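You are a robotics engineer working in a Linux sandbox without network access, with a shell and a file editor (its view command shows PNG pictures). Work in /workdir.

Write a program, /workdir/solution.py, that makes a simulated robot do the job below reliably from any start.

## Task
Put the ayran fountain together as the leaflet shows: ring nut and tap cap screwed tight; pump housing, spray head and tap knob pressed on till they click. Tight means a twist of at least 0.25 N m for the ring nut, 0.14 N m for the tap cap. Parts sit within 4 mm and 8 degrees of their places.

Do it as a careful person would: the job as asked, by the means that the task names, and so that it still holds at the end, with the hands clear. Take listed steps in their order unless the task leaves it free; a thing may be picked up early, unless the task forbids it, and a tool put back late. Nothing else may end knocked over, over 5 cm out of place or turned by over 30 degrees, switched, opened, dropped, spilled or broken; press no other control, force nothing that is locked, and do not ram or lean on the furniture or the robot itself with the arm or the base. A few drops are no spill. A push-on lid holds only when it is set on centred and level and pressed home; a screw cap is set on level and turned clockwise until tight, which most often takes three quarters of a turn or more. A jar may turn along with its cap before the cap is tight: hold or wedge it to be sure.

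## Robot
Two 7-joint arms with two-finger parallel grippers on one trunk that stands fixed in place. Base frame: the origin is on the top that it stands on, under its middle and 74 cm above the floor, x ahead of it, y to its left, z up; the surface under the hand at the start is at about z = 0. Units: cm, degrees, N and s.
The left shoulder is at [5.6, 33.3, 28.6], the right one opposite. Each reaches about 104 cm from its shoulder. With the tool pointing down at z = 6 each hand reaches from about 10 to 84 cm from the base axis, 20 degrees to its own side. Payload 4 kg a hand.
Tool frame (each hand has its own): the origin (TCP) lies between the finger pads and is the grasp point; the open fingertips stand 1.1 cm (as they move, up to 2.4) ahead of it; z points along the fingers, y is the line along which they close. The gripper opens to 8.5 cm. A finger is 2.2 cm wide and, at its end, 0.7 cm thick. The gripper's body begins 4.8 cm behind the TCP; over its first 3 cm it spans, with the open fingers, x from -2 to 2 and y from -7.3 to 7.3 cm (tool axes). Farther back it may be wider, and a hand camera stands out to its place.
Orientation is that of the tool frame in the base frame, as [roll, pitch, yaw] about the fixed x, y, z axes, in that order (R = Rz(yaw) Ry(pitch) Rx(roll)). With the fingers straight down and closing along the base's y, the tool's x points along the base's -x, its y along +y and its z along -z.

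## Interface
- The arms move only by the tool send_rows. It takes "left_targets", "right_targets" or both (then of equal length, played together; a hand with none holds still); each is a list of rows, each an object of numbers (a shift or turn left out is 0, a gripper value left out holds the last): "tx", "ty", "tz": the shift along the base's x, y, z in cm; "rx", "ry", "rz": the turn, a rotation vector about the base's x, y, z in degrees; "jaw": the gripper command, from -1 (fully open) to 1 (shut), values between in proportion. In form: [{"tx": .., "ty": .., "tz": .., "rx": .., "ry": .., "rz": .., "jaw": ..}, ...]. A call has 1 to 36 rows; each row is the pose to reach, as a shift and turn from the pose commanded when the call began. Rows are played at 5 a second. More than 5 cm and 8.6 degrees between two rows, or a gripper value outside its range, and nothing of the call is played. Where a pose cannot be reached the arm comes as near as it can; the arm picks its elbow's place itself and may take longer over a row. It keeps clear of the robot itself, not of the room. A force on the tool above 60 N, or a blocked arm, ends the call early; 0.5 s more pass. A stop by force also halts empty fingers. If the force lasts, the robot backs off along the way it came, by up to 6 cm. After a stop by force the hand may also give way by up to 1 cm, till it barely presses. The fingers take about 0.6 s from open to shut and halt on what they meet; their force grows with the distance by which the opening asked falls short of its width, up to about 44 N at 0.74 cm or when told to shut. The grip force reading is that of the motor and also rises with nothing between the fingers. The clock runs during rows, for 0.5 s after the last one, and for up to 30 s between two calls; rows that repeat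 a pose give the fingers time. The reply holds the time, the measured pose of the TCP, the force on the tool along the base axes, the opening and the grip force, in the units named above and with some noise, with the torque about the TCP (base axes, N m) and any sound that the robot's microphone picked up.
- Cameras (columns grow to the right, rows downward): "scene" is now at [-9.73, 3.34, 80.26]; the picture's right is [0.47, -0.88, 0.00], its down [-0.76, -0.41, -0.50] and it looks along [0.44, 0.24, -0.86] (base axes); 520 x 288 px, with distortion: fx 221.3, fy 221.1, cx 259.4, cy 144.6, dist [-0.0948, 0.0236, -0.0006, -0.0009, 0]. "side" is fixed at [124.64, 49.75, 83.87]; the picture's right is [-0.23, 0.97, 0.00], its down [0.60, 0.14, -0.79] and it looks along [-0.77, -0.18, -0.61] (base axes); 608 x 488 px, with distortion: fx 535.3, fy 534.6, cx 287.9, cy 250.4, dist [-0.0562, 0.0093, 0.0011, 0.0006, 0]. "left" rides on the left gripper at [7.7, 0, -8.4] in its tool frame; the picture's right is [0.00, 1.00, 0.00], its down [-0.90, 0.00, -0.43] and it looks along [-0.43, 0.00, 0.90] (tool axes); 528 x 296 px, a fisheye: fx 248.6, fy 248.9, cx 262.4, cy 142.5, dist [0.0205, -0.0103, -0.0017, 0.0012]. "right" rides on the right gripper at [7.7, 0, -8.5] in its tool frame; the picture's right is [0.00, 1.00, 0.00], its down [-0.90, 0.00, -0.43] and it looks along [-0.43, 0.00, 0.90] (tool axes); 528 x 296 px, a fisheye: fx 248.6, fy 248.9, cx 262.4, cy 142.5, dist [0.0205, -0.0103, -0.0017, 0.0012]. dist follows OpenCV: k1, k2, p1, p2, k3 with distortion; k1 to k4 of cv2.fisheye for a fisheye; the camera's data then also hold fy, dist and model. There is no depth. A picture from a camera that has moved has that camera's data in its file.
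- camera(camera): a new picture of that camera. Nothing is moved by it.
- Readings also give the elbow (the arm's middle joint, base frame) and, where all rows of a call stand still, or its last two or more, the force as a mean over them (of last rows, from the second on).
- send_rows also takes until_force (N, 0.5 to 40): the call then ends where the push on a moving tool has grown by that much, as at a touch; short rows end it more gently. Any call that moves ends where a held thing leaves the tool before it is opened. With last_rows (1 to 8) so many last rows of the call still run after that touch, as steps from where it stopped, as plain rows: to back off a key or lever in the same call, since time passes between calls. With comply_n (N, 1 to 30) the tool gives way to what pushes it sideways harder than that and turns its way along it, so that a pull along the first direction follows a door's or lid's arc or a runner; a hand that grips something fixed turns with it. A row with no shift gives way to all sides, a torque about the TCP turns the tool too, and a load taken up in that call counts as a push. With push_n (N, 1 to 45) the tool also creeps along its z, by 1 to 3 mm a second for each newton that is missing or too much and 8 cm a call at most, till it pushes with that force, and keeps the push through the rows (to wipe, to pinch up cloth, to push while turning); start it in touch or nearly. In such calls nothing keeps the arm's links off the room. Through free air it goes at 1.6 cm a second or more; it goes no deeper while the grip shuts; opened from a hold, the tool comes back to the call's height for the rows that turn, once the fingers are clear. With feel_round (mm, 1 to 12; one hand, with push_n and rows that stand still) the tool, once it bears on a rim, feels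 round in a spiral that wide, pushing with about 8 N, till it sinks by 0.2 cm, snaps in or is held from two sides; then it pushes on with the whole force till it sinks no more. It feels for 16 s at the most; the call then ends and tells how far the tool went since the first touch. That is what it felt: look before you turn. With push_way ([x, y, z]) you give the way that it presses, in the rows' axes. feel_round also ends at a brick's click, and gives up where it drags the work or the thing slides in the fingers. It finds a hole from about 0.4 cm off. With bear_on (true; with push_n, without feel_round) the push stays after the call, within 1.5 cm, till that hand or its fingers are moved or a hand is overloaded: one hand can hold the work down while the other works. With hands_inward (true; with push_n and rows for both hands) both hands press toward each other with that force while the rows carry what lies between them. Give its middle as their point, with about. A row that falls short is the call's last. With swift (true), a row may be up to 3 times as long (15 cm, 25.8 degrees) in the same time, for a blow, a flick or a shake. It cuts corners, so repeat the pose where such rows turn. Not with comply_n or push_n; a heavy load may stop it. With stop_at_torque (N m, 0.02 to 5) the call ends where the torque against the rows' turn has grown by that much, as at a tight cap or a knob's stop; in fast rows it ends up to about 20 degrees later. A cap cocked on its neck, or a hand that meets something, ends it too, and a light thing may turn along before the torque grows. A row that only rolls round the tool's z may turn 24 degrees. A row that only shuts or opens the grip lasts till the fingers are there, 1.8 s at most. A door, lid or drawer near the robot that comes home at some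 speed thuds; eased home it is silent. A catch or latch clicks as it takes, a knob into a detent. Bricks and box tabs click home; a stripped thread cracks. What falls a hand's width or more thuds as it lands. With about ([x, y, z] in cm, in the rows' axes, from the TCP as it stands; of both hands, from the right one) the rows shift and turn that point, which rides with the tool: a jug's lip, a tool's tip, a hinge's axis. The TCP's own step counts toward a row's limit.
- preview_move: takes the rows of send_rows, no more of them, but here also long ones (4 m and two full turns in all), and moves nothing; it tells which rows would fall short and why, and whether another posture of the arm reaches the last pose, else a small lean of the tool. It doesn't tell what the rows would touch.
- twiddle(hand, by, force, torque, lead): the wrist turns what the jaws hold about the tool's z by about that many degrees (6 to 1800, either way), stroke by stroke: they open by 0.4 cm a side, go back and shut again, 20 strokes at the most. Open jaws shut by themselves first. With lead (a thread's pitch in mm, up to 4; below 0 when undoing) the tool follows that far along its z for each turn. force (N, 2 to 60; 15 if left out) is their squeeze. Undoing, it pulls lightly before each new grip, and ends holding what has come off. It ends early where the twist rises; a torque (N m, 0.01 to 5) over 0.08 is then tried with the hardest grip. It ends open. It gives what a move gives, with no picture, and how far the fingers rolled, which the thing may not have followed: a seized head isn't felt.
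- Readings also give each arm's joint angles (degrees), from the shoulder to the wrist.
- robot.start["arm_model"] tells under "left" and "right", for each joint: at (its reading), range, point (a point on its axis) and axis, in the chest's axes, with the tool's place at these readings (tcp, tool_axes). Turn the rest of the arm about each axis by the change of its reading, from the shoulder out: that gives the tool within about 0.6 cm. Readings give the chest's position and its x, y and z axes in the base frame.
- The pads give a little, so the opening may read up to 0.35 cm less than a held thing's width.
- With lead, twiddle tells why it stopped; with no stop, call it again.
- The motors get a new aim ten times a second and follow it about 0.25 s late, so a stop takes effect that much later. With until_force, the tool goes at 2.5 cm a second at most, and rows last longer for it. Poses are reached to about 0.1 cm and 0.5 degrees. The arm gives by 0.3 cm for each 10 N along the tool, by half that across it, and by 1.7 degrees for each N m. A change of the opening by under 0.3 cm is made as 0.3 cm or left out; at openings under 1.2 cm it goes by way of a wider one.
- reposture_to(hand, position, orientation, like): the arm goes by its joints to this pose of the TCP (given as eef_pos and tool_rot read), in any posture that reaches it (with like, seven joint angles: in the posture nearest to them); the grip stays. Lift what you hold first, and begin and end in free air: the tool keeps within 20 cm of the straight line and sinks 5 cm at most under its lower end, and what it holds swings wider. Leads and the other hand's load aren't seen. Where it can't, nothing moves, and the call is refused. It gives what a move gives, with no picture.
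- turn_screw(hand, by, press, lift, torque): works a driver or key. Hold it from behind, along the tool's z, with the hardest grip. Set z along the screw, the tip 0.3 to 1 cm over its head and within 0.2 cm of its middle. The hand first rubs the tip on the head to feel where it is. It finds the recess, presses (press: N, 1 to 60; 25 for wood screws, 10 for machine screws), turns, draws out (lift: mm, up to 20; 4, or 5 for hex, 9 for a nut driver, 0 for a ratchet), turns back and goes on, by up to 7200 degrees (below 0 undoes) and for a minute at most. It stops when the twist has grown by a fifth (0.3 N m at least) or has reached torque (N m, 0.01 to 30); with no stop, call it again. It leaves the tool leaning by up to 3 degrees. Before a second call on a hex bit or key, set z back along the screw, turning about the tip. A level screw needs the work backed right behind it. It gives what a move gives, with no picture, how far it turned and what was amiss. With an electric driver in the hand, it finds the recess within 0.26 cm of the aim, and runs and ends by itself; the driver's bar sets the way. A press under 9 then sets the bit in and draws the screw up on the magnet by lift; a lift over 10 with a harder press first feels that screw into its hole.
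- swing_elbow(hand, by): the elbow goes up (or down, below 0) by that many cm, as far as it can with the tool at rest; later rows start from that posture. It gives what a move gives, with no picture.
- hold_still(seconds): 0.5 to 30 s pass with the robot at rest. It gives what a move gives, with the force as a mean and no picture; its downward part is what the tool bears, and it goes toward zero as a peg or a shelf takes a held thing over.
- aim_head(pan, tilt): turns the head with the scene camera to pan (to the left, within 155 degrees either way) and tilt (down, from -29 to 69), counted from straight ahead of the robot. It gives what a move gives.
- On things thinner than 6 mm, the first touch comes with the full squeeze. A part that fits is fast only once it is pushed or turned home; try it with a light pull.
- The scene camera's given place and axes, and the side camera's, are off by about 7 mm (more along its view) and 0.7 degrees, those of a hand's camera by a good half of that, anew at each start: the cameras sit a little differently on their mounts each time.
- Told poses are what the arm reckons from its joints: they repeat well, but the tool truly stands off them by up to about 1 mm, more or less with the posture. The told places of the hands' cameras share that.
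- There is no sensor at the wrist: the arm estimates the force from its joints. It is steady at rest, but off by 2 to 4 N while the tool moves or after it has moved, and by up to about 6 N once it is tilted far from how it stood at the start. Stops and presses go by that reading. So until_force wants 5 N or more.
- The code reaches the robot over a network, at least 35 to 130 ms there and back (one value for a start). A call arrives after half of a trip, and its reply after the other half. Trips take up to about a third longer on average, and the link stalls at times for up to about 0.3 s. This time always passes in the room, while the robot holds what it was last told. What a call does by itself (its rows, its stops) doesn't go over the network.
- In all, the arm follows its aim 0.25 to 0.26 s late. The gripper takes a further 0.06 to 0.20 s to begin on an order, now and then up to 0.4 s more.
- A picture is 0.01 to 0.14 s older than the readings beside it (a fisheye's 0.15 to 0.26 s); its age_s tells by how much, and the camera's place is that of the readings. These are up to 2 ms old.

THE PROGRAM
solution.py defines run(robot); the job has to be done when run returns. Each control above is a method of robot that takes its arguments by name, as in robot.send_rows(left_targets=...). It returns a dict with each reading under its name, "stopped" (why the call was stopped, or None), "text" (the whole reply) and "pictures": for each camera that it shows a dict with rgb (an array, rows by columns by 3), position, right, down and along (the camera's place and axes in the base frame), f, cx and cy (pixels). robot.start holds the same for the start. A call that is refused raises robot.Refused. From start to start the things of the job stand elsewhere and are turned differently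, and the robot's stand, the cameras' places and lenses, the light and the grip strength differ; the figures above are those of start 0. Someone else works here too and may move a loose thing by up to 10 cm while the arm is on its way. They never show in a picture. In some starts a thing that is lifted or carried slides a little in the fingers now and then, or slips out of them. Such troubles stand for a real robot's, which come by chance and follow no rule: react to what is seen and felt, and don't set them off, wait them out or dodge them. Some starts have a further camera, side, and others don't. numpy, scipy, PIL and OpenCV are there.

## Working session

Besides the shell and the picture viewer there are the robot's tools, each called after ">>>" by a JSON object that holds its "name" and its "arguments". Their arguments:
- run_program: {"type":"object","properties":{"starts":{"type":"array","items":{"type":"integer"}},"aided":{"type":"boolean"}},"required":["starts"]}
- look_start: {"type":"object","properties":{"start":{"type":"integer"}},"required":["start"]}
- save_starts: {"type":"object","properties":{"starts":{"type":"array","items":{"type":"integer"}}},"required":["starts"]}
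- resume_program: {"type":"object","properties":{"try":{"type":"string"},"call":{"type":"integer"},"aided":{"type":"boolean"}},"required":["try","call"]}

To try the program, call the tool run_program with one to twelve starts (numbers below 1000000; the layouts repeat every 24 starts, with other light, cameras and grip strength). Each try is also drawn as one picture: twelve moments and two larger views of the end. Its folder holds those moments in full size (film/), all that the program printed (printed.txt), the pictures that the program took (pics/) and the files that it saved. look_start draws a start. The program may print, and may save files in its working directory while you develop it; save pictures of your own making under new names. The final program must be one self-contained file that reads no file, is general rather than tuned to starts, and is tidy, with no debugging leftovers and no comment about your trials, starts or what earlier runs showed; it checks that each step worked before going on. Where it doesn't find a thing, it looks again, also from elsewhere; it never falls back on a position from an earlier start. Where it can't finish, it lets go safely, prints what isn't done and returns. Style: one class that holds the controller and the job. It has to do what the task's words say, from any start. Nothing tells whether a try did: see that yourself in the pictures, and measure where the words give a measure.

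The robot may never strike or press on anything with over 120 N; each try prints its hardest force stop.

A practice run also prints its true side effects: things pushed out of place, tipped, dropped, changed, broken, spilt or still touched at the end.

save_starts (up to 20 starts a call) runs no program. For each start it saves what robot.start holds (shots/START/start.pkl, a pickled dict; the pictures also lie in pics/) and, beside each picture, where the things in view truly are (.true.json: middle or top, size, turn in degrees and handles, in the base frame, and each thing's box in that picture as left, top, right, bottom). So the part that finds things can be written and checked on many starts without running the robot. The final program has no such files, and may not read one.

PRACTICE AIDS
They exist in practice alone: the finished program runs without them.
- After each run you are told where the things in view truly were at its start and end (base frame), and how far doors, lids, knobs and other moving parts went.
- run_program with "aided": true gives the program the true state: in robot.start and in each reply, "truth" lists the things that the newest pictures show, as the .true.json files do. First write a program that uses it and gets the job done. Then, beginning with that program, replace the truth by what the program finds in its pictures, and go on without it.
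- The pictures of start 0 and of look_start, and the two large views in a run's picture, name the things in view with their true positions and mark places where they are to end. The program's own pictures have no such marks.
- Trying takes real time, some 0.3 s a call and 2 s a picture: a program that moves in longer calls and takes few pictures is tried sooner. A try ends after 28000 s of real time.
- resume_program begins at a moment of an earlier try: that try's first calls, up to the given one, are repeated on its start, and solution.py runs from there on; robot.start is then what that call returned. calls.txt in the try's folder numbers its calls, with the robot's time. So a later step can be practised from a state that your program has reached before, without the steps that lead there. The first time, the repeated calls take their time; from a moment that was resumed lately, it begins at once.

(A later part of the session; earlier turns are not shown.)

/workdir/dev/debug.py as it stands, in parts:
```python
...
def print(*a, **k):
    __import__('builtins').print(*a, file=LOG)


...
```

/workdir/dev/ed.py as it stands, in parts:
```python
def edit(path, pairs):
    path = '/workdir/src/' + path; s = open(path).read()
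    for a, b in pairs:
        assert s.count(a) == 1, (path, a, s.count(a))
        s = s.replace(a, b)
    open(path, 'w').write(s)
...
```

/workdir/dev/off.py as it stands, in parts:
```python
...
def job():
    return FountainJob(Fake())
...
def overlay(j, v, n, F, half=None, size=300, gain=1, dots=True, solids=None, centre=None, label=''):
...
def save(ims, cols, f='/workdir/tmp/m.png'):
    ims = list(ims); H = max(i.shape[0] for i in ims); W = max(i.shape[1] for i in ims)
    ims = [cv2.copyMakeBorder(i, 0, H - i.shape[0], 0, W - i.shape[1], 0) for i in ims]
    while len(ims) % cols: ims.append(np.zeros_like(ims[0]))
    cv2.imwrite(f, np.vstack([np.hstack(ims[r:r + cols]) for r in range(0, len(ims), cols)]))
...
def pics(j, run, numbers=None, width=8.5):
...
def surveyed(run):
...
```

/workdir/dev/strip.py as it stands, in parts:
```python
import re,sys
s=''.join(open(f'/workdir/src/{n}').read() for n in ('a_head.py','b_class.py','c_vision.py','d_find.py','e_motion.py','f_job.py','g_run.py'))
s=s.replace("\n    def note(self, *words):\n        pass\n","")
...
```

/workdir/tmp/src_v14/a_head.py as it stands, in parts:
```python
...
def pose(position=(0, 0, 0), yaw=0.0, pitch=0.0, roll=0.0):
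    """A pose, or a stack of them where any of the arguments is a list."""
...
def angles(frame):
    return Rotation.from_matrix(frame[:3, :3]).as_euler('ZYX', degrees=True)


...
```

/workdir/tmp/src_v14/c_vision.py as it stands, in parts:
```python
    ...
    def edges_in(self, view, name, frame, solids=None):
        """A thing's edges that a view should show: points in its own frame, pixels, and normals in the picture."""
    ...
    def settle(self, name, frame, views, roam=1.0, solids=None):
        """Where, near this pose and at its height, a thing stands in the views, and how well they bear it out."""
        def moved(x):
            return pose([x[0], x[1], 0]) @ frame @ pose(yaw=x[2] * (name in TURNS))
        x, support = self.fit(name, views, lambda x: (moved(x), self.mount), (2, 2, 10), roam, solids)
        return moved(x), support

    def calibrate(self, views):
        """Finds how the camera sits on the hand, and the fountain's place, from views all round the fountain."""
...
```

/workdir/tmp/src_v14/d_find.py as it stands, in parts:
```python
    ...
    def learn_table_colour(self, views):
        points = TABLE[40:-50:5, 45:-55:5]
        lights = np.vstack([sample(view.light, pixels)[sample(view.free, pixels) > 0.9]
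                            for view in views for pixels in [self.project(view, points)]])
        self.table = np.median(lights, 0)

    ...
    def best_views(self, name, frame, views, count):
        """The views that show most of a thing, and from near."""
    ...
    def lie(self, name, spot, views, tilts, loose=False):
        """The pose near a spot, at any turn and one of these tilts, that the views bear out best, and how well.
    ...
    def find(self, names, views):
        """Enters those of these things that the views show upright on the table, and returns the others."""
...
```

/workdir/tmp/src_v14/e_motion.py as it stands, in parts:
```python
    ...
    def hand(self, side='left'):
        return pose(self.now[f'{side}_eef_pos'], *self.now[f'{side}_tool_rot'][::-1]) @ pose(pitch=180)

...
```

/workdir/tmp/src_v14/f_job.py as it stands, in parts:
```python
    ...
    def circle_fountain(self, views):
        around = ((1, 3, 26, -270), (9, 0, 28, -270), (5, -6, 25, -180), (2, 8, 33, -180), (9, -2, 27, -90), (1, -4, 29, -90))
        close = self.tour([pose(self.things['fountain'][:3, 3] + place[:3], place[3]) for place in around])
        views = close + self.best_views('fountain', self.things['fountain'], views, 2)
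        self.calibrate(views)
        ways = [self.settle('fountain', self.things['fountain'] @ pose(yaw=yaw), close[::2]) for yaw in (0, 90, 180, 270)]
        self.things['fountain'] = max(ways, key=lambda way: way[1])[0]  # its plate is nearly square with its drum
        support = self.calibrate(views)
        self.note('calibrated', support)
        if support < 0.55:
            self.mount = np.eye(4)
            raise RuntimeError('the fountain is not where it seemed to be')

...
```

>>> {"name": "run_program", "arguments": {"starts": [384,385,386,387,388,389,390,391,392,393,394,395], "aided": false}}

```text
start 384: the program ran to its end; ended at 1020 s after 390 calls; force stops 0; side effects: none; picture: runs/069_start384/film.png
truly, at the start (base frame, cm): ayran fountain middle [29.7, 26.1, 9.4], turned 85.0 degrees; drip tray middle [50.3, 49.6, 1.1], turned 100.0 degrees; drip grid middle [49.5, 60.8, 1.0], turned 97.0 degrees; basin gasket middle [40.5, 44.0, 0.4], turned 79.0 degrees; copper basin middle [37.2, -4.9, 3.0], turned 80.0 degrees; impeller middle [33.7, 63.5, 0.9], turned 87.0 degrees; riser tube middle [22.2, 47.2, 5.8], turned 67.0 degrees; froth dish middle [23.6, 63.7, 1.7], turned 87.0 degrees; tap piston middle [24.5, 52.3, 4.6], turned 67.0 degrees; ring nut middle [36.3, 54.2, 0.8], turned 124.0 degrees; pump housing middle [40.6, 71.3, 2.6], turned 89.0 degrees; spray head middle [32.3, 70.8, 1.4], turned 92.0 degrees; tap cap middle [52.0, 71.5, 0.8], turned 64.0 degrees; tap knob middle [38.0, 78.5, 1.2], turned 82.0 degrees; drying block middle [23.3, 49.8, 1.4], turned 67.0 degrees
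truly, at the end (base frame, cm): ayran fountain middle [29.7, 26.1, 9.4], turned 85.0 degrees; drip tray middle [39.9, 25.2, 2.3], turned 85.0 degrees; drip grid middle [39.9, 25.1, 3.6], turned 85.0 degrees; basin gasket middle [25.3, 26.5, 13.9], turned 35.0 degrees; copper basin middle [27.8, 26.2, 17.3], turned 85.0 degrees; impeller middle [25.2, 26.5, 17.8], turned 24.0 degrees; riser tube middle [25.2, 26.5, 24.6], turned 52.0 degrees; froth dish middle [25.2, 26.5, 25.1], turned 18.0 degrees; tap piston middle [39.9, 25.1, 19.0], turned -8.0 degrees; ring nut middle [25.2, 26.5, 15.5], turned 62.0 degrees; pump housing middle [25.2, 26.5, 18.9], turned 24.0 degrees; spray head middle [25.2, 26.5, 30.0], turned 16.0 degrees; tap cap middle [39.9, 25.2, 19.7], turned 3.0 degrees; tap knob middle [40.0, 25.1, 23.1], turned 5.0 degrees; drying block middle [23.4, 49.8, 1.4], turned 67.0 degrees
The fountain is put together.

start 385: the program ran to its end; ended at 1052 s after 405 calls; force stops 0; side effects: none; picture: runs/069_start385/film.png
truly, at the start (base frame, cm): ayran fountain middle [28.7, 25.4, 9.4], turned 90.0 degrees; drip tray middle [48.4, 44.6, 1.1], turned 89.0 degrees; drip grid middle [47.8, 57.4, 1.0], turned 105.0 degrees; basin gasket middle [39.2, 41.4, 0.4], turned 81.0 degrees; copper basin middle [32.4, -4.7, 3.0], turned 111.0 degrees; impeller middle [34.4, 63.4, 0.9], turned 90.0 degrees; riser tube middle [31.4, 45.5, 5.8], turned 99.0 degrees; froth dish middle [23.8, 60.9, 1.7], turned 83.0 degrees; tap piston middle [30.5, 51.1, 4.6], turned 99.0 degrees; ring nut middle [39.5, 54.9, 0.8], turned 89.0 degrees; pump housing middle [40.2, 71.7, 2.6], turned 84.0 degrees; spray head middle [31.9, 74.3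, 1.4], turned 127.0 degrees; tap cap middle [48.9, 69.9, 0.8], turned 86.0 degrees; tap knob middle [50.1, 78.9, 1.2], turned 110.0 degrees; drying block middle [31.0, 48.3, 1.4], turned 99.0 degrees
truly, at the end (base frame, cm): ayran fountain middle [28.7, 25.4, 9.4], turned 90.0 degrees; drip tray middle [38.9, 25.4, 2.3], turned 90.0 degrees; drip grid middle [39.0, 25.4, 3.6], turned 90.0 degrees; basin gasket middle [24.2, 25.4, 13.9], turned 50.0 degrees; copper basin middle [26.8, 25.4, 17.3], turned 90.0 degrees; impeller middle [24.2, 25.4, 17.8], turned 31.0 degrees; riser tube middle [24.2, 25.4, 24.6], turned 44.0 degrees; froth dish middle [24.2, 25.4, 25.1], turned 23.0 degrees; tap piston middle [39.0, 25.3, 19.0], turned 44.0 degrees; ring nut middle [24.2, 25.4, 15.5], turned 27.0 degrees; pump housing middle [24.2, 25.4, 18.9], turned 10.0 degrees; spray head middle [24.2, 25.4, 30.0], turned 50.0 degrees; tap cap middle [38.9, 25.3, 19.7], turned 32.0 degrees; tap knob middle [39.0, 25.3, 23.1], turned 43.0 degrees; drying block middle [30.9, 48.3, 1.4], turned 99.0 degrees
The fountain is put together.

start 386: the program ran to its end; ended at 1075 s after 417 calls; force stops 0; side effects: none; picture: runs/069_start386/film.png
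truly, at the start (base frame, cm): ayran fountain middle [31.5, 24.7, 9.4], turned 85.0 degrees; drip tray middle [49.1, 46.3, 1.1], turned 93.0 degrees; drip grid middle [50.1, 57.6, 1.0], turned 78.0 degrees; basin gasket middle [37.1, 42.3, 0.4], turned 110.0 degrees; copper basin middle [33.1, -2.5, 3.0], turned 81.0 degrees; impeller middle [41.6, 64.7, 0.9], turned 83.0 degrees; riser tube middle [24.6, 43.5, 5.8], turned 64.0 degrees; froth dish middle [28.3, 62.7, 1.7], turned 96.0 degrees; tap piston middle [27.1, 48.6, 4.6], turned 64.0 degrees; ring nut middle [39.2, 55.1, 0.8], turned 115.0 degrees; pump housing middle [37.9, 71.9, 2.6], turned 94.0 degrees; spray head middle [27.4, 76.5, 1.4], turned 67.0 degrees; tap cap middle [50.7, 66.5, 0.8], turned 89.0 degrees; tap knob middle [46.8, 75.4, 1.2], turned 125.0 degrees; leaflet middle [5.0, 67.8, 13.3], turned 88.0 degrees; drying block middle [25.9, 46.1, 1.4], turned 64.0 degrees
truly, at the end (base frame, cm): ayran fountain middle [31.5, 24.7, 9.4], turned 85.0 degrees; drip tray middle [41.8, 23.9, 2.3], turned 85.0 degrees; drip grid middle [41.8, 24.0, 3.6], turned 85.0 degrees; basin gasket middle [27.1, 25.1, 13.9], turned 14.0 degrees; copper basin middle [29.8, 24.9, 17.3], turned 85.0 degrees; impeller middle [27.1, 25.1, 17.8], turned -22.0 degrees; riser tube middle [27.1, 25.1, 24.6], turned -65.0 degrees; froth dish middle [27.0, 25.1, 25.1], turned 18.0 degrees; tap piston middle [41.8, 23.9, 19.0], turned 10.0 degrees; ring nut middle [27.0, 25.1, 15.5], turned 47.0 degrees; pump housing middle [27.0, 25.1, 18.9], turned 30.0 degrees; spray head middle [27.1, 25.1, 30.0], turned -13.0 degrees; tap cap middle [41.9, 23.9, 19.7], turned 56.0 degrees; tap knob middle [41.8, 23.9, 23.1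], turned 59.0 degrees; drying block middle [25.8, 46.1, 1.4], turned 64.0 degrees
The fountain is put together.

start 387: the program ran to its end; ended at 977 s after 377 calls; force stops 0; side effects: none; picture: runs/069_start387/film.png
truly, at the start (base frame, cm): ayran fountain middle [34.4, 27.6, 9.4], turned 88.0 degrees; drip tray middle [50.4, 46.4, 1.1], turned 80.0 degrees; drip grid middle [48.4, 60.0, 1.0], turned 120.0 degrees; basin gasket middle [40.7, 43.1, 0.4], turned 100.0 degrees; copper basin middle [32.1, -4.7, 3.0], turned 99.0 degrees; impeller middle [39.8, 60.6, 0.9], turned 102.0 degrees; riser tube middle [29.7, 44.7, 5.8], turned 106.0 degrees; froth dish middle [25.4, 62.9, 1.7], turned 86.0 degrees; tap piston middle [28.2, 50.1, 4.6], turned 106.0 degrees; ring nut middle [38.8, 53.1, 0.8], turned 93.0 degrees; pump housing middle [35.2, 71.8, 2.6], turned 94.0 degrees; spray head middle [25.4, 76.2, 1.4], turned 123.0 degrees; tap cap middle [50.5, 70.3, 0.8], turned 81.0 degrees; tap knob middle [43.8, 68.0, 1.2], turned 97.0 degrees; drying block middle [29.0, 47.4, 1.4], turned 106.0 degrees
truly, at the end (base frame, cm): ayran fountain middle [34.4, 27.5, 9.4], turned 88.0 degrees; drip tray middle [44.7, 27.3, 2.3], turned 89.0 degrees; drip grid middle [44.8, 27.2, 3.6], turned 89.0 degrees; basin gasket middle [29.9, 27.7, 13.9], turned 66.0 degrees; copper basin middle [32.6, 27.6, 17.3], turned 89.0 degrees; impeller middle [29.9, 27.6, 17.8], turned 51.0 degrees; riser tube middle [29.9, 27.7, 24.6], turned 73.0 degrees; froth dish middle [29.8, 27.6, 25.1], turned 28.0 degrees; tap piston middle [44.7, 27.3, 19.0], turned 59.0 degrees; ring nut middle [29.9, 27.7, 15.5], turned 20.0 degrees; pump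 housing middle [29.9, 27.7, 18.9], turned 25.0 degrees; spray head middle [29.9, 27.7, 30.0], turned 63.0 degrees; tap cap middle [44.7, 27.3, 19.7], turned 5.0 degrees; tap knob middle [44.7, 27.3, 23.1], turned 52.0 degrees; drying block middle [29.0, 47.3, 1.4], turned 106.0 degrees
The fountain is put together.

start 388: the program ran to its end; ended at 1020 s after 392 calls; force stops 0; side effects: none; picture: runs/069_start388/film.png
truly, at the start (base frame, cm): ayran fountain middle [37.7, 25.5, 9.4], turned 94.0 degrees; drip tray middle [48.2, 43.5, 1.1], turned 105.0 degrees; drip grid middle [49.9, 58.0, 1.0], turned 108.0 degrees; basin gasket middle [38.0, 46.7, 0.4], turned 110.0 degrees; copper basin middle [34.0, -5.5, 3.0], turned 64.0 degrees; impeller middle [39.1, 65.1, 0.9], turned 70.0 degrees; riser tube middle [25.0, 41.8, 5.8], turned 78.0 degrees; froth dish middle [28.3, 61.5, 1.7], turned 107.0 degrees; tap piston middle [26.2, 47.2, 4.6], turned 78.0 degrees; ring nut middle [39.7, 55.4, 0.8], turned 89.0 degrees; pump housing middle [40.5, 73.3, 2.6], turned 87.0 degrees; spray head middle [27.6, 76.2, 1.4], turned 77.0 degrees; tap cap middle [46.9, 68.0, 0.8], turned 78.0 degrees; tap knob middle [33.9, 81.2, 1.2], turned 120.0 degrees; leaflet middle [3.1, 63.2, 13.3], turned 81.0 degrees; drying block middle [25.6, 44.5, 1.4], turned 78.0 degrees
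truly, at the end (base frame, cm): ayran fountain middle [37.7, 25.5, 9.4], turned 94.0 degrees; drip tray middle [47.9, 26.3, 2.3], turned 94.0 degrees; drip grid middle [47.9, 26.4, 3.6], turned 94.0 degrees; basin gasket middle [33.2, 25.2, 13.9], turned 52.0 degrees; copper basin middle [35.9, 25.4, 17.3], turned 94.0 degrees; impeller middle [33.2, 25.2, 17.8], turned 12.0 degrees; riser tube middle [33.2, 25.2, 24.6], turned -71.0 degrees; froth dish middle [33.2, 25.2, 25.1], turned 38.0 degrees; tap piston middle [48.0, 26.3, 19.0], turned 33.0 degrees; ring nut middle [33.2, 25.2, 15.5], turned 39.0 degrees; pump housing middle [33.2, 25.2, 18.9], turned 28.0 degrees; spray head middle [33.2, 25.2, 30.0], turned 4.0 degrees; tap cap middle [47.9, 26.3, 19.7], turned 18.0 degrees; tap knob middle [48.0, 26.3, 23.1], turned 49.0 degrees; drying block middle [25.6, 44.6, 1.4], turned 79.0 degrees
The fountain is put together.

start 389: the program ran to its end; ended at 1027 s after 389 calls; force stops 0; side effects: none; picture: runs/069_start389/film.png
truly, at the start (base frame, cm): ayran fountain middle [29.5, 25.5, 9.4], turned 87.0 degrees; drip tray middle [51.1, 41.5, 1.1], turned 91.0 degrees; drip grid middle [50.6, 56.6, 1.0], turned 77.0 degrees; basin gasket middle [40.1, 41.3, 0.4], turned 102.0 degrees; copper basin middle [37.1, -4.7, 3.0], turned 107.0 degrees; impeller middle [37.9, 64.1, 0.9], turned 91.0 degrees; riser tube middle [29.6, 44.1, 5.8], turned 79.0 degrees; froth dish middle [28.0, 60.1, 1.7], turned 94.0 degrees; tap piston middle [30.6, 49.6, 4.6], turned 79.0 degrees; ring nut middle [39.2, 53.8, 0.8], turned 106.0 degrees; pump housing middle [38.6, 71.3, 2.6], turned 86.0 degrees; spray head middle [31.0, 75.6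, 1.4], turned 71.0 degrees; tap cap middle [48.4, 68.2, 0.8], turned 105.0 degrees; tap knob middle [41.0, 77.7, 1.2], turned 81.0 degrees; drying block middle [30.1, 46.9, 1.4], turned 79.0 degrees; leaflet middle [4.5, 64.0, 13.3], turned 109.0 degrees
truly, at the end (base frame, cm): ayran fountain middle [29.5, 25.5, 9.4], turned 87.0 degrees; drip tray middle [39.7, 24.9, 2.3], turned 87.0 degrees; drip grid middle [39.8, 24.8, 3.6], turned 87.0 degrees; basin gasket middle [25.1, 25.8, 13.9], turned 64.0 degrees; copper basin middle [27.7, 25.7, 17.3], turned 87.0 degrees; impeller middle [25.1, 25.7, 17.8], turned -3.0 degrees; riser tube middle [25.0, 25.7, 24.6], turned 27.0 degrees; froth dish middle [25.0, 25.7, 25.1], turned 32.0 degrees; tap piston middle [39.7, 24.9, 19.0], turned 26.0 degrees; ring nut middle [25.0, 25.8, 15.5], turned 45.0 degrees; pump housing middle [25.0, 25.8, 18.9], turned 16.0 degrees; spray head middle [25.0, 25.7, 30.1], turned -12.0 degrees; tap cap middle [39.7, 24.9, 19.7], turned 74.0 degrees; tap knob middle [39.7, 24.9, 23.1], turned 15.0 degrees; drying block middle [30.1, 46.9, 1.4], turned 79.0 degrees
The fountain is put together.

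start 390: the program ran to its end; ended at 1225 s after 488 calls; force stops 0; side effects: none; picture: runs/069_start390/film.png
truly, at the start (base frame, cm): ayran fountain middle [30.9, 2.8, 9.4], turned 90.0 degrees; drip tray middle [39.5, 20.7, 1.1], turned 88.0 degrees; drip grid middle [40.4, 37.0, 1.0], turned 95.0 degrees; basin gasket middle [29.6, 23.6, 0.4], turned 81.0 degrees; copper basin middle [29.1, -24.4, 3.0], turned 84.0 degrees; impeller middle [22.1, 41.9, 0.9], turned 115.0 degrees; riser tube middle [6.3, 13.6, 5.8], turned 79.0 degrees; froth dish middle [17.6, 30.5, 1.7], turned 83.0 degrees; tap piston middle [7.3, 19.2, 4.6], turned 79.0 degrees; ring nut middle [29.5, 32.9, 0.8], turned 82.0 degrees; pump housing middle [21.6, 49.9, 2.6], turned 93.0 degrees; spray head middle [6.1, 41.9, 1.4], turned 116.0 degrees; tap cap middle [41.3, 49.7, 0.8], turned 80.0 degrees; tap knob middle [35.5, 55.3, 1.2], turned 72.0 degrees
truly, at the end (base frame, cm): ayran fountain middle [30.9, 2.8, 9.4], turned 90.0 degrees; drip tray middle [41.1, 2.7, 2.3], turned 90.0 degrees; drip grid middle [41.0, 2.7, 3.6], turned 90.0 degrees; basin gasket middle [26.5, 2.7, 13.9], turned -37.0 degrees; copper basin middle [29.1, 2.8, 17.3], turned 90.0 degrees; impeller middle [26.4, 2.7, 17.8], turned 12.0 degrees; riser tube middle [26.5, 2.8, 24.6], turned 165.0 degrees; froth dish middle [26.4, 2.8, 25.1], turned -34.0 degrees; tap piston middle [41.2, 2.8, 19.0], turned 45.0 degrees; ring nut middle [26.4, 2.8, 15.5], turned 11.0 degrees; pump housing middle [26.4, 2.8, 18.9], turned -12.0 degrees; spray head middle [26.5, 2.8, 30.0], turned 101.0 degrees; tap cap middle [41.2, 2.8, 19.7], turned 34.0 degrees; tap knob middle [41.3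, 2.8, 23.1], turned -2.0 degrees
basin: it slipped out of the fingers
The fountain is put together.

start 391: the program ran to its end; ended at 993 s after 373 calls; force stops 0; side effects: none; picture: runs/069_start391/film.png
truly, at the start (base frame, cm): ayran fountain middle [27.6, 27.9, 9.4], turned 97.0 degrees; drip tray middle [47.3, 48.6, 1.1], turned 97.0 degrees; drip grid middle [47.4, 59.3, 1.0], turned 85.0 degrees; basin gasket middle [38.8, 45.9, 0.4], turned 81.0 degrees; copper basin middle [36.9, -1.9, 3.0], turned 77.0 degrees; impeller middle [39.0, 63.1, 0.9], turned 75.0 degrees; riser tube middle [29.2, 44.2, 5.8], turned 115.0 degrees; froth dish middle [27.2, 61.7, 1.7], turned 81.0 degrees; tap piston middle [26.9, 49.3, 4.6], turned 115.0 degrees; ring nut middle [38.5, 55.3, 0.8], turned 78.0 degrees; pump housing middle [38.0, 70.0, 2.6], turned 87.0 degrees; spray head middle [30.2, 75.5, 1.4], turned 65.0 degrees; tap cap middle [50.9, 69.2, 0.8], turned 115.0 degrees; tap knob middle [39.7, 81.1, 1.2], turned 100.0 degrees; leaflet middle [8.8, 62.4, 13.3], turned 84.0 degrees
truly, at the end (base frame, cm): ayran fountain middle [27.6, 27.9, 9.4], turned 97.0 degrees; drip tray middle [37.8, 29.2, 2.3], turned 97.0 degrees; drip grid middle [38.0, 29.3, 3.6], turned 97.0 degrees; basin gasket middle [23.1, 27.4, 13.9], turned 75.0 degrees; copper basin middle [25.8, 27.7, 17.3], turned 97.0 degrees; impeller middle [23.1, 27.4, 17.8], turned -40.0 degrees; riser tube middle [23.2, 27.4, 24.6], turned 36.0 degrees; froth dish middle [23.1, 27.4, 25.1], turned 3.0 degrees; tap piston middle [37.9, 29.2, 19.0], turned 66.0 degrees; ring nut middle [23.2, 27.4, 15.5], turned -39.0 degrees; pump housing middle [23.2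, 27.4, 18.9], turned 18.0 degrees; spray head middle [23.2, 27.4, 30.0], turned -14.0 degrees; tap cap middle [37.9, 29.2, 19.7], turned 82.0 degrees; tap knob middle [37.9, 29.2, 23.1], turned 33.0 degrees; drying block middle [28.0, 46.7, 1.4], turned 115.0 degrees
The fountain is put together.

start 392: the program ran to its end; ended at 1012 s after 400 calls; force stops 0; side effects: none; picture: runs/069_start392/film.png
truly, at the start (base frame, cm): ayran fountain middle [30.6, 26.7, 9.4], turned 83.0 degrees; drip tray middle [48.9, 45.0, 1.1], turned 62.0 degrees; drip grid middle [48.8, 58.4, 1.0], turned 117.0 degrees; basin gasket middle [37.4, 44.1, 0.4], turned 84.0 degrees; copper basin middle [35.4, -5.2, 3.0], turned 66.0 degrees; impeller middle [36.4, 62.4, 0.9], turned 97.0 degrees; riser tube middle [22.8, 43.2, 5.8], turned 75.0 degrees; froth dish middle [26.0, 58.5, 1.7], turned 86.0 degrees; tap piston middle [24.2, 48.6, 4.6], turned 75.0 degrees; ring nut middle [38.9, 54.3, 0.8], turned 83.0 degrees; pump housing middle [35.5, 69.7, 2.6], turned 93.0 degrees; spray head middle [24.2, 69.9, 1.4], turned 83.0 degrees; tap cap middle [49.4, 68.6, 0.8], turned 84.0 degrees; tap knob middle [37.2, 78.8, 1.2], turned 58.0 degrees; drying block middle [23.5, 45.9, 1.4], turned 75.0 degrees
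truly, at the end (base frame, cm): ayran fountain middle [30.6, 26.7, 9.4], turned 83.0 degrees; drip tray middle [40.8, 25.4, 2.3], turned 83.0 degrees; drip grid middle [40.9, 25.3, 3.6], turned 82.0 degrees; basin gasket middle [26.2, 27.3, 13.9], turned 2.0 degrees; copper basin middle [28.8, 27.0, 17.3], turned 82.0 degrees; impeller middle [26.1, 27.3, 17.8], turned 3.0 degrees; riser tube middle [26.1, 27.3, 24.6], turned -70.0 degrees; froth dish middle [26.1, 27.3, 25.1], turned 4.0 degrees; tap piston middle [40.8, 25.3, 19.0], turned 82.0 degrees; ring nut middle [26.2, 27.3, 15.5], turned 12.0 degrees; pump housing middle [26.2, 27.3, 18.9], turned 13.0 degrees; spray head middle [26.1, 27.3, 30.0], turned 15.0 degrees; tap cap middle [40.8, 25.3, 19.7], turned 27.0 degrees; tap knob middle [40.8, 25.3, 23.1], turned -11.0 degrees; drying block middle [23.5, 45.9, 1.4], turned 75.0 degrees
The fountain is put together.

start 393: the program ran to its end; ended at 1010 s after 387 calls; force stops 0; side effects: none; picture: runs/069_start393/film.png
truly, at the start (base frame, cm): ayran fountain middle [35.0, 27.3, 9.4], turned 97.0 degrees; drip tray middle [48.7, 44.9, 1.1], turned 97.0 degrees; drip grid middle [51.4, 59.7, 1.0], turned 87.0 degrees; basin gasket middle [37.3, 44.5, 0.4], turned 88.0 degrees; copper basin middle [32.0, -3.4, 3.0], turned 77.0 degrees; impeller middle [42.7, 60.3, 0.9], turned 85.0 degrees; riser tube middle [28.7, 43.5, 5.8], turned 113.0 degrees; froth dish middle [27.2, 61.3, 1.7], turned 90.0 degrees; tap piston middle [26.4, 48.7, 4.6], turned 113.0 degrees; ring nut middle [37.4, 53.3, 0.8], turned 92.0 degrees; pump housing middle [36.4, 71.4, 2.6], turned 77.0 degrees; spray head middle [27.3, 73.5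, 1.4], turned 105.0 degrees; tap cap middle [45.9, 70.3, 0.8], turned 84.0 degrees; tap knob middle [42.8, 79.7, 1.2], turned 85.0 degrees; leaflet middle [10.6, 64.1, 13.3], turned 91.0 degrees; drying block middle [27.6, 46.1, 1.4], turned 113.0 degrees
truly, at the end (base frame, cm): ayran fountain middle [35.0, 27.3, 9.4], turned 97.0 degrees; drip tray middle [45.2, 28.5, 2.3], turned 97.0 degrees; drip grid middle [45.3, 28.6, 3.6], turned 97.0 degrees; basin gasket middle [30.6, 26.8, 13.9], turned 12.0 degrees; copper basin middle [33.2, 27.1, 17.3], turned 97.0 degrees; impeller middle [30.5, 26.8, 17.8], turned 45.0 degrees; riser tube middle [30.5, 26.8, 24.6], turned -37.0 degrees; froth dish middle [30.6, 26.7, 25.1], turned 41.0 degrees; tap piston middle [45.2, 28.6, 19.0], turned 68.0 degrees; ring nut middle [30.5, 26.8, 15.5], turned 41.0 degrees; pump housing middle [30.5, 26.8, 18.9], turned 13.0 degrees; spray head middle [30.5, 26.8, 30.0], turned 55.0 degrees; tap cap middle [45.2, 28.6, 19.7], turned 32.0 degrees; tap knob middle [45.2, 28.6, 23.1], turned 19.0 degrees; drying block middle [27.6, 46.1, 1.4], turned 113.0 degrees
The fountain is put together.

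start 394: the program ran to its end; ended at 1024 s after 384 calls; force stops 0; side effects: none; picture: runs/069_start394/film.png
truly, at the start (base frame, cm): ayran fountain middle [34.3, 28.9, 9.4], turned 87.0 degrees; drip tray middle [49.1, 46.9, 1.1], turned 91.0 degrees; drip grid middle [48.6, 57.4, 1.0], turned 95.0 degrees; basin gasket middle [37.7, 44.7, 0.4], turned 122.0 degrees; copper basin middle [28.2, -2.3, 3.0], turned 95.0 degrees; impeller middle [40.9, 64.2, 0.9], turned 95.0 degrees; riser tube middle [29.0, 44.0, 5.8], turned 85.0 degrees; froth dish middle [28.6, 61.6, 1.7], turned 89.0 degrees; tap piston middle [29.4, 49.6, 4.6], turned 85.0 degrees; ring nut middle [39.4, 54.8, 0.8], turned 59.0 degrees; pump housing middle [40.2, 71.3, 2.6], turned 95.0 degrees; spray head middle [31.8, 72.9, 1.4], turned 102.0 degrees; tap cap middle [47.1, 66.5, 0.8], turned 72.0 degrees; tap knob middle [46.1, 78.6, 1.2], turned 81.0 degrees; drying block middle [29.2, 46.8, 1.4], turned 85.0 degrees; leaflet middle [6.9, 65.8, 13.3], turned 76.0 degrees
truly, at the end (base frame, cm): ayran fountain middle [34.3, 28.9, 9.4], turned 87.0 degrees; drip tray middle [44.7, 28.3, 2.3], turned 87.0 degrees; drip grid middle [44.6, 28.3, 3.6], turned 87.0 degrees; basin gasket middle [29.8, 29.0, 13.9], turned 120.0 degrees; copper basin middle [32.6, 29.0, 17.3], turned 88.0 degrees; impeller middle [29.8, 29.0, 17.8], turned 30.0 degrees; riser tube middle [29.8, 29.0, 24.6], turned 42.0 degrees; froth dish middle [29.8, 29.0, 25.1], turned 42.0 degrees; tap piston middle [44.7, 28.4, 19.0], turned 27.0 degrees; ring nut middle [29.8, 29.1, 15.5], turned 17.0 degrees; pump housing middle [29.8, 29.1, 18.9], turned 48.0 degrees; spray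 head middle [29.8, 29.0, 30.0], turned 40.0 degrees; tap cap middle [44.7, 28.4, 19.7], turned 12.0 degrees; tap knob middle [44.7, 28.4, 23.1], turned 33.0 degrees; drying block middle [29.3, 46.8, 1.4], turned 85.0 degrees
The fountain is put together.

start 395: the program ran to its end; ended at 818 s after 406 calls; force stops 0; side effects: none; picture: runs/069_start395/film.png
truly, at the start (base frame, cm): ayran fountain middle [28.1, 26.7, 9.4], turned 96.0 degrees; drip tray middle [49.4, 44.8, 1.1], turned 74.0 degrees; drip grid middle [52.0, 56.3, 1.0], turned 86.0 degrees; basin gasket middle [36.0, 44.3, 0.4], turned 117.0 degrees; copper basin middle [25.2, -2.9, 3.0], turned 76.0 degrees; impeller middle [36.2, 53.3, 0.9], turned 118.0 degrees; riser tube middle [24.5, 47.2, 5.8], turned 95.0 degrees; froth dish middle [29.5, 62.2, 1.7], turned 86.0 degrees; tap piston middle [24.0, 52.8, 4.6], turned 95.0 degrees; ring nut middle [44.2, 55.5, 0.8], turned 81.0 degrees; pump housing middle [38.7, 71.7, 2.6], turned 90.0 degrees; spray head middle [26.5, 73.1, 1.4], turned 112.0 degrees; tap cap middle [46.4, 68.4, 0.8], turned 92.0 degrees; tap knob middle [38.8, 79.9, 1.2], turned 63.0 degrees; leaflet middle [7.3, 64.5, 13.3], turned 96.0 degrees; drying block middle [24.2, 50.0, 1.4], turned 95.0 degrees
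truly, at the end (base frame, cm): ayran fountain middle [28.1, 26.7, 9.4], turned 96.0 degrees; drip tray middle [47.0, 39.0, 1.1], turned 78.0 degrees; drip grid middle [52.0, 56.3, 1.0], turned 86.0 degrees; basin gasket middle [36.0, 44.3, 0.4], turned 117.0 degrees; copper basin middle [25.2, -2.9, 3.0], turned 76.0 degrees; impeller middle [36.2, 53.3, 0.9], turned 118.0 degrees; riser tube middle [24.5, 47.2, 5.8], turned 95.0 degrees; froth dish middle [29.5, 62.2, 1.7], turned 86.0 degrees; tap piston middle [24.0, 52.8, 4.6], turned 95.0 degrees; ring nut middle [44.2, 55.5, 0.8], turned 81.0 degrees; pump housing middle [38.7, 71.7, 2.6], turned 90.0 degrees; spray head middle [26.5, 73.1, 1.4], turned 112.0 degrees; tap cap middle [46.4, 68.4, 0.8], turned 92.0 degrees; tap knob middle [38.8, 79.9, 1.2], turned 63.0 degrees; drying block middle [24.2, 50.0, 1.4], turned 95.0 degrees
tray: the fountain has been moved
tray: the fountain has been moved
tray: the fountain has been moved
tray: the fountain has been moved
tray: the fountain has been moved
tray: the fountain has been moved
tray: the fountain has been moved
tray: the fountain has been moved
Not done: tray, grid, gasket, basin, nut, impeller, housing, riser, dish, head, piston, cap, knob
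```

```bash
cd /workdir; cat > dev/t395.py <<'E'
from off import *
run='069_start395'
j,high=surveyed(run)
F=j.things['fountain']; print('fountain', F[:3,3].round(2), angles(F).round(2), 'mount', j.mount[:3,3].round(2), angles(j.mount).round(2))
tray=j.things.pop('tray')
V=pics(j,run,range(50,220),0.3)
seat=j.seat('tray')
near=[v for v in V if np.linalg.norm((v.hand-seat)[:2,3])<9 and 18<v.hand[2,3]<20][:3]
ims=[]
for v in near:
    load=seat@pose((3,0,15)); j.held=SimpleNamespace(name='tray',grasp=np.linalg.inv(v.hand)@load)
    n=len(j.edges_in(v,'fountain',F)[0]); s,sup=j.settle('fountain',F,[v],0.6)
    print(v.n,'edges',n,'sup',round(sup,2),(s-F)[:2,3].round(2),angles(s).round(1))
    ims.append(overlay(j,v,'fountain',F,size=600,gain=1.5,half=170))
save(ims[:2],2)
E
cd dev; timeout 100 python t395.py; grep -n "slip\|left the tool" ../runs/069_start390/calls.txt | head
```

```text
fountain [23.67 26.29  0.  ] [100.71   0.     0.  ] mount [ 0.56 -0.07 -0.6 ] [ 0.28 -0.06 -0.33]
68 edges 156 sup 0.23 [-0.17 -0.17] [101.7   0.    0. ]
122 edges 155 sup 0.25 [-0.2  -0.16] [101.3   0.    0. ]
202 edges 158 sup 0.32 [-0.7  -0.27] [101.6   0.    0. ]
```

View /workdir/tmp/m.png

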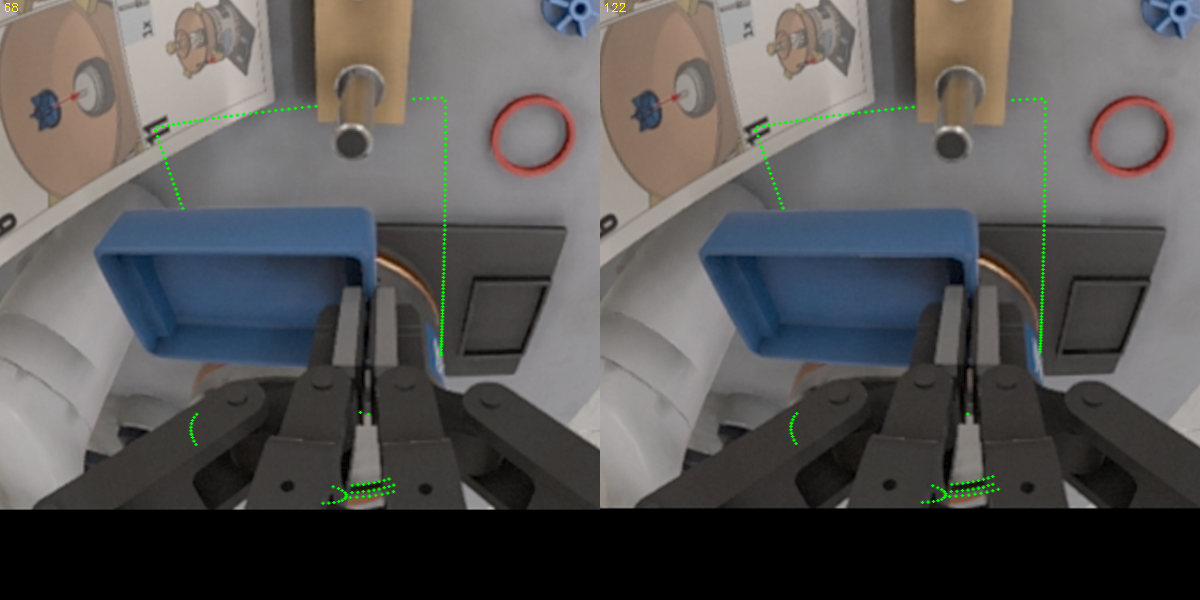

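View /workdir/runs/069_start390/film.png

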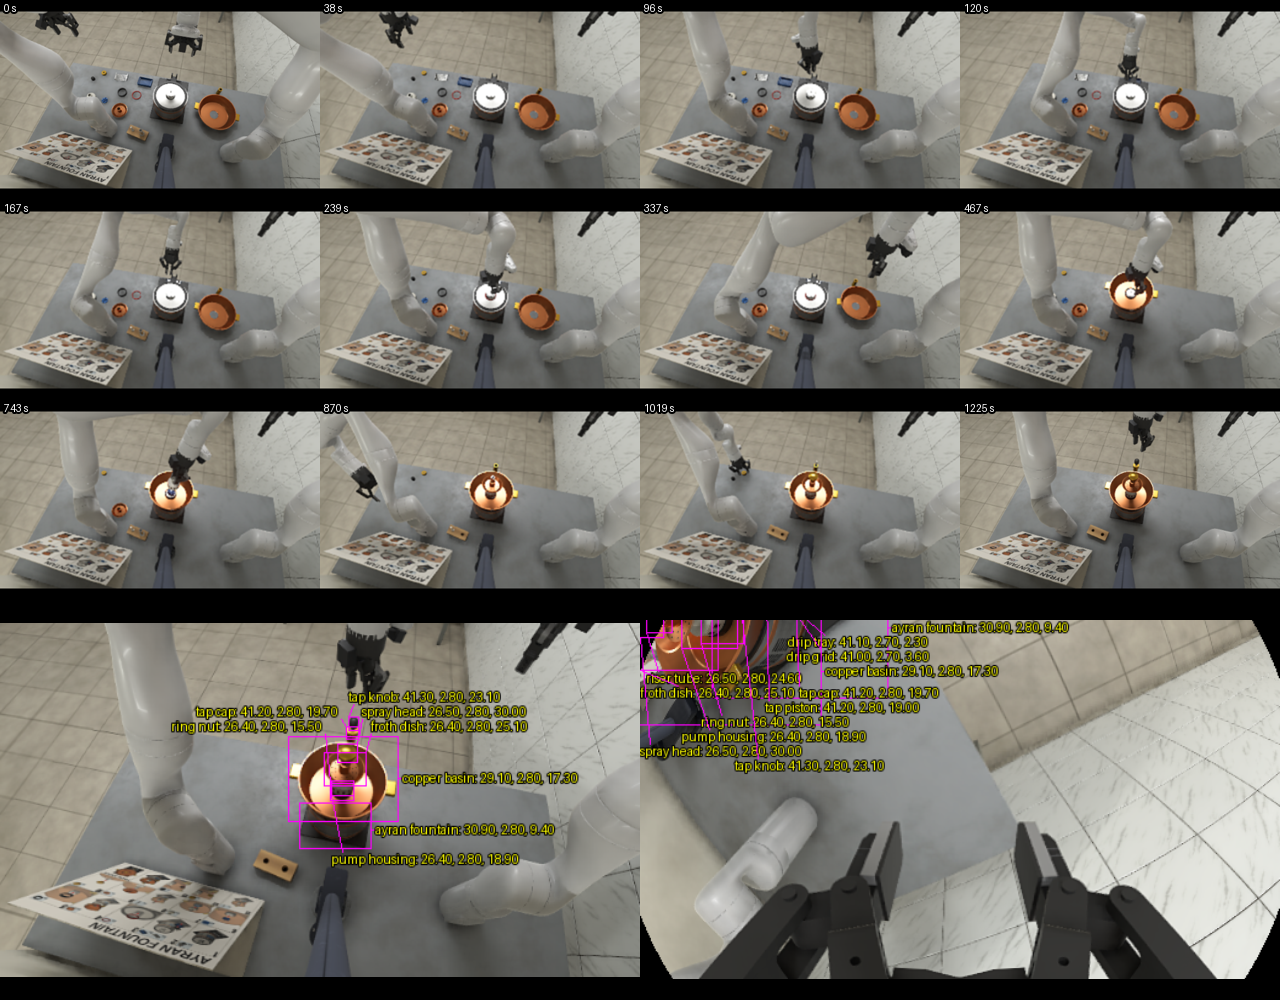

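```bash
cd /workdir/dev; cat > t395b.py <<'E'
from off import *
run=sys.argv[1]
j = job(); V = pics(j, run, range(70))
high = [v for v in V if abs(v.hand[2, 3] - 36) < 0.5][:8]; close = [v for v in V[len(high):len(high) + 6] if 24 < v.hand[2, 3] < 34]
j.learn_table_colour(high); j.find(['fountain'], high)
print(run,'first',angles(j.things['fountain'])[0].round(1),len(close))
views = close + j.best_views('fountain', j.things['fountain'], high, 2)
print('cal',round(j.calibrate(views),2),angles(j.things['fountain'])[0].round(1))
F=j.things['fountain']
for name,vs in (('half',close[::2]),('all',views)):
    t=time.time()
    print(name,[(round(angles(f)[0]),round(float(s),2)) for yaw in (0,90,180,270) for f,s in [j.settle('fountain',F@pose(yaw=yaw),vs)]],round(time.time()-t,1))
t=time.time()
print('fine',[(round(angles(f)[0]),round(float(s),2)) for yaw in (0,90,180,270) for d in (-6,6) for f,s in [j.settle('fountain',F@pose(yaw=yaw+d),close[::2])]],round(time.time()-t,1))
t=time.time(); f,s=j.lie('fountain',F[:3,3],close[1::2],(0,)); print('lie',angles(f)[0].round(1),round(s,2),round(time.time()-t,1))
j.things['fountain']=f; print('cal2',round(j.calibrate(views),2),angles(j.things['fountain'])[0].round(1))
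E
export OMP_NUM_THREADS=1; timeout 70 python t395b.py 069_start395 > /tmp/a.txt & timeout 70 python t395b.py 069_start390 > /tmp/b.txt; wait; cat /tmp/a.txt /tmp/b.txt
```

```text
069_start395 first 106.3 6
cal 0.69 105.3
half [(103, 0.67), (-165, 0.65), (-75, 0.65), (17, 0.66)] 0.9
all [(105, 0.69), (-165, 0.66), (-76, 0.66), (16, 0.69)] 2.0
fine [(97, 0.7), (109, 0.67), (-174, 0.69), (-159, 0.65), (-78, 0.65), (-66, 0.64), (6, 0.88), (22, 0.66)] 1.7
lie 5.8 0.9 6.8
cal2 0.89 5.9
069_start390 first 0.2 6
cal 0.83 0.1
half [(0, 0.84), (91, 0.67), (180, 0.64), (-91, 0.65)] 0.6
all [(0, 0.85), (91, 0.67), (180, 0.66), (-90, 0.65)] 1.5
fine [(0, 0.83), (6, 0.64), (86, 0.64), (95, 0.62), (172, 0.61), (-175, 0.62), (-97, 0.63), (-85, 0.64)] 1.4
lie 0.1 0.87 4.8
cal2 0.85 0.1
```

```bash
cd /workdir; cp solution.py tmp/solution_v14.py; cd dev; python - <<'E'
from ed import *
edit('f_job.py',[("close[::2]) for yaw in (0, 90, 180, 270)]","close[::2]) for yaw in range(0, 360, 6)]"),
("  # its plate is nearly square with its drum","  # its round drum fits at any turn, its plate at only one")])
E
cat > t395c.py <<'E'
from off import *
for run in sys.argv[1:]:
    j=job(); V=pics(j,run,range(70))
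    high = [v for v in V if abs(v.hand[2, 3] - 36) < 0.5][:8]; close = [v for v in V[len(high):len(high) + 6] if 24 < v.hand[2, 3] < 34]
    j.tour=lambda h: close; j.learn_table_colour(high); j.find(['fountain'], high); j.circle_fountain(high)
    print(run,j.things['fountain'][:2,3].round(2),angles(j.things['fountain'])[0].round(1),flush=True)
E
export OMP_NUM_THREADS=1; timeout 60 python t395c.py 069_start395 069_start384 & timeout 60 python t395c.py 059_start333 069_start391; wait; cd ..; dev/mk.sh final; diff tmp/solution_v14.py solution.py
```

```text
069_start395 [23.65 26.29] 5.9
059_start333 [31.11 26.38] 10.3
069_start384 [25.07 26.45] -4.8
069_start391 [23.07 27.43] 6.9
1489 solution.py
949,950c949,950
<         ways = [self.settle('fountain', self.things['fountain'] @ pose(yaw=yaw), close[::2]) for yaw in (0, 90, 180, 270)]
<         self.things['fountain'] = max(ways, key=lambda way: way[1])[0]  # its plate is nearly square with its drum
---
>         ways = [self.settle('fountain', self.things['fountain'] @ pose(yaw=yaw), close[::2]) for yaw in range(0, 360, 6)]
>         self.things['fountain'] = max(ways, key=lambda way: way[1])[0]  # its round drum fits at any turn, its plate at only one
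```

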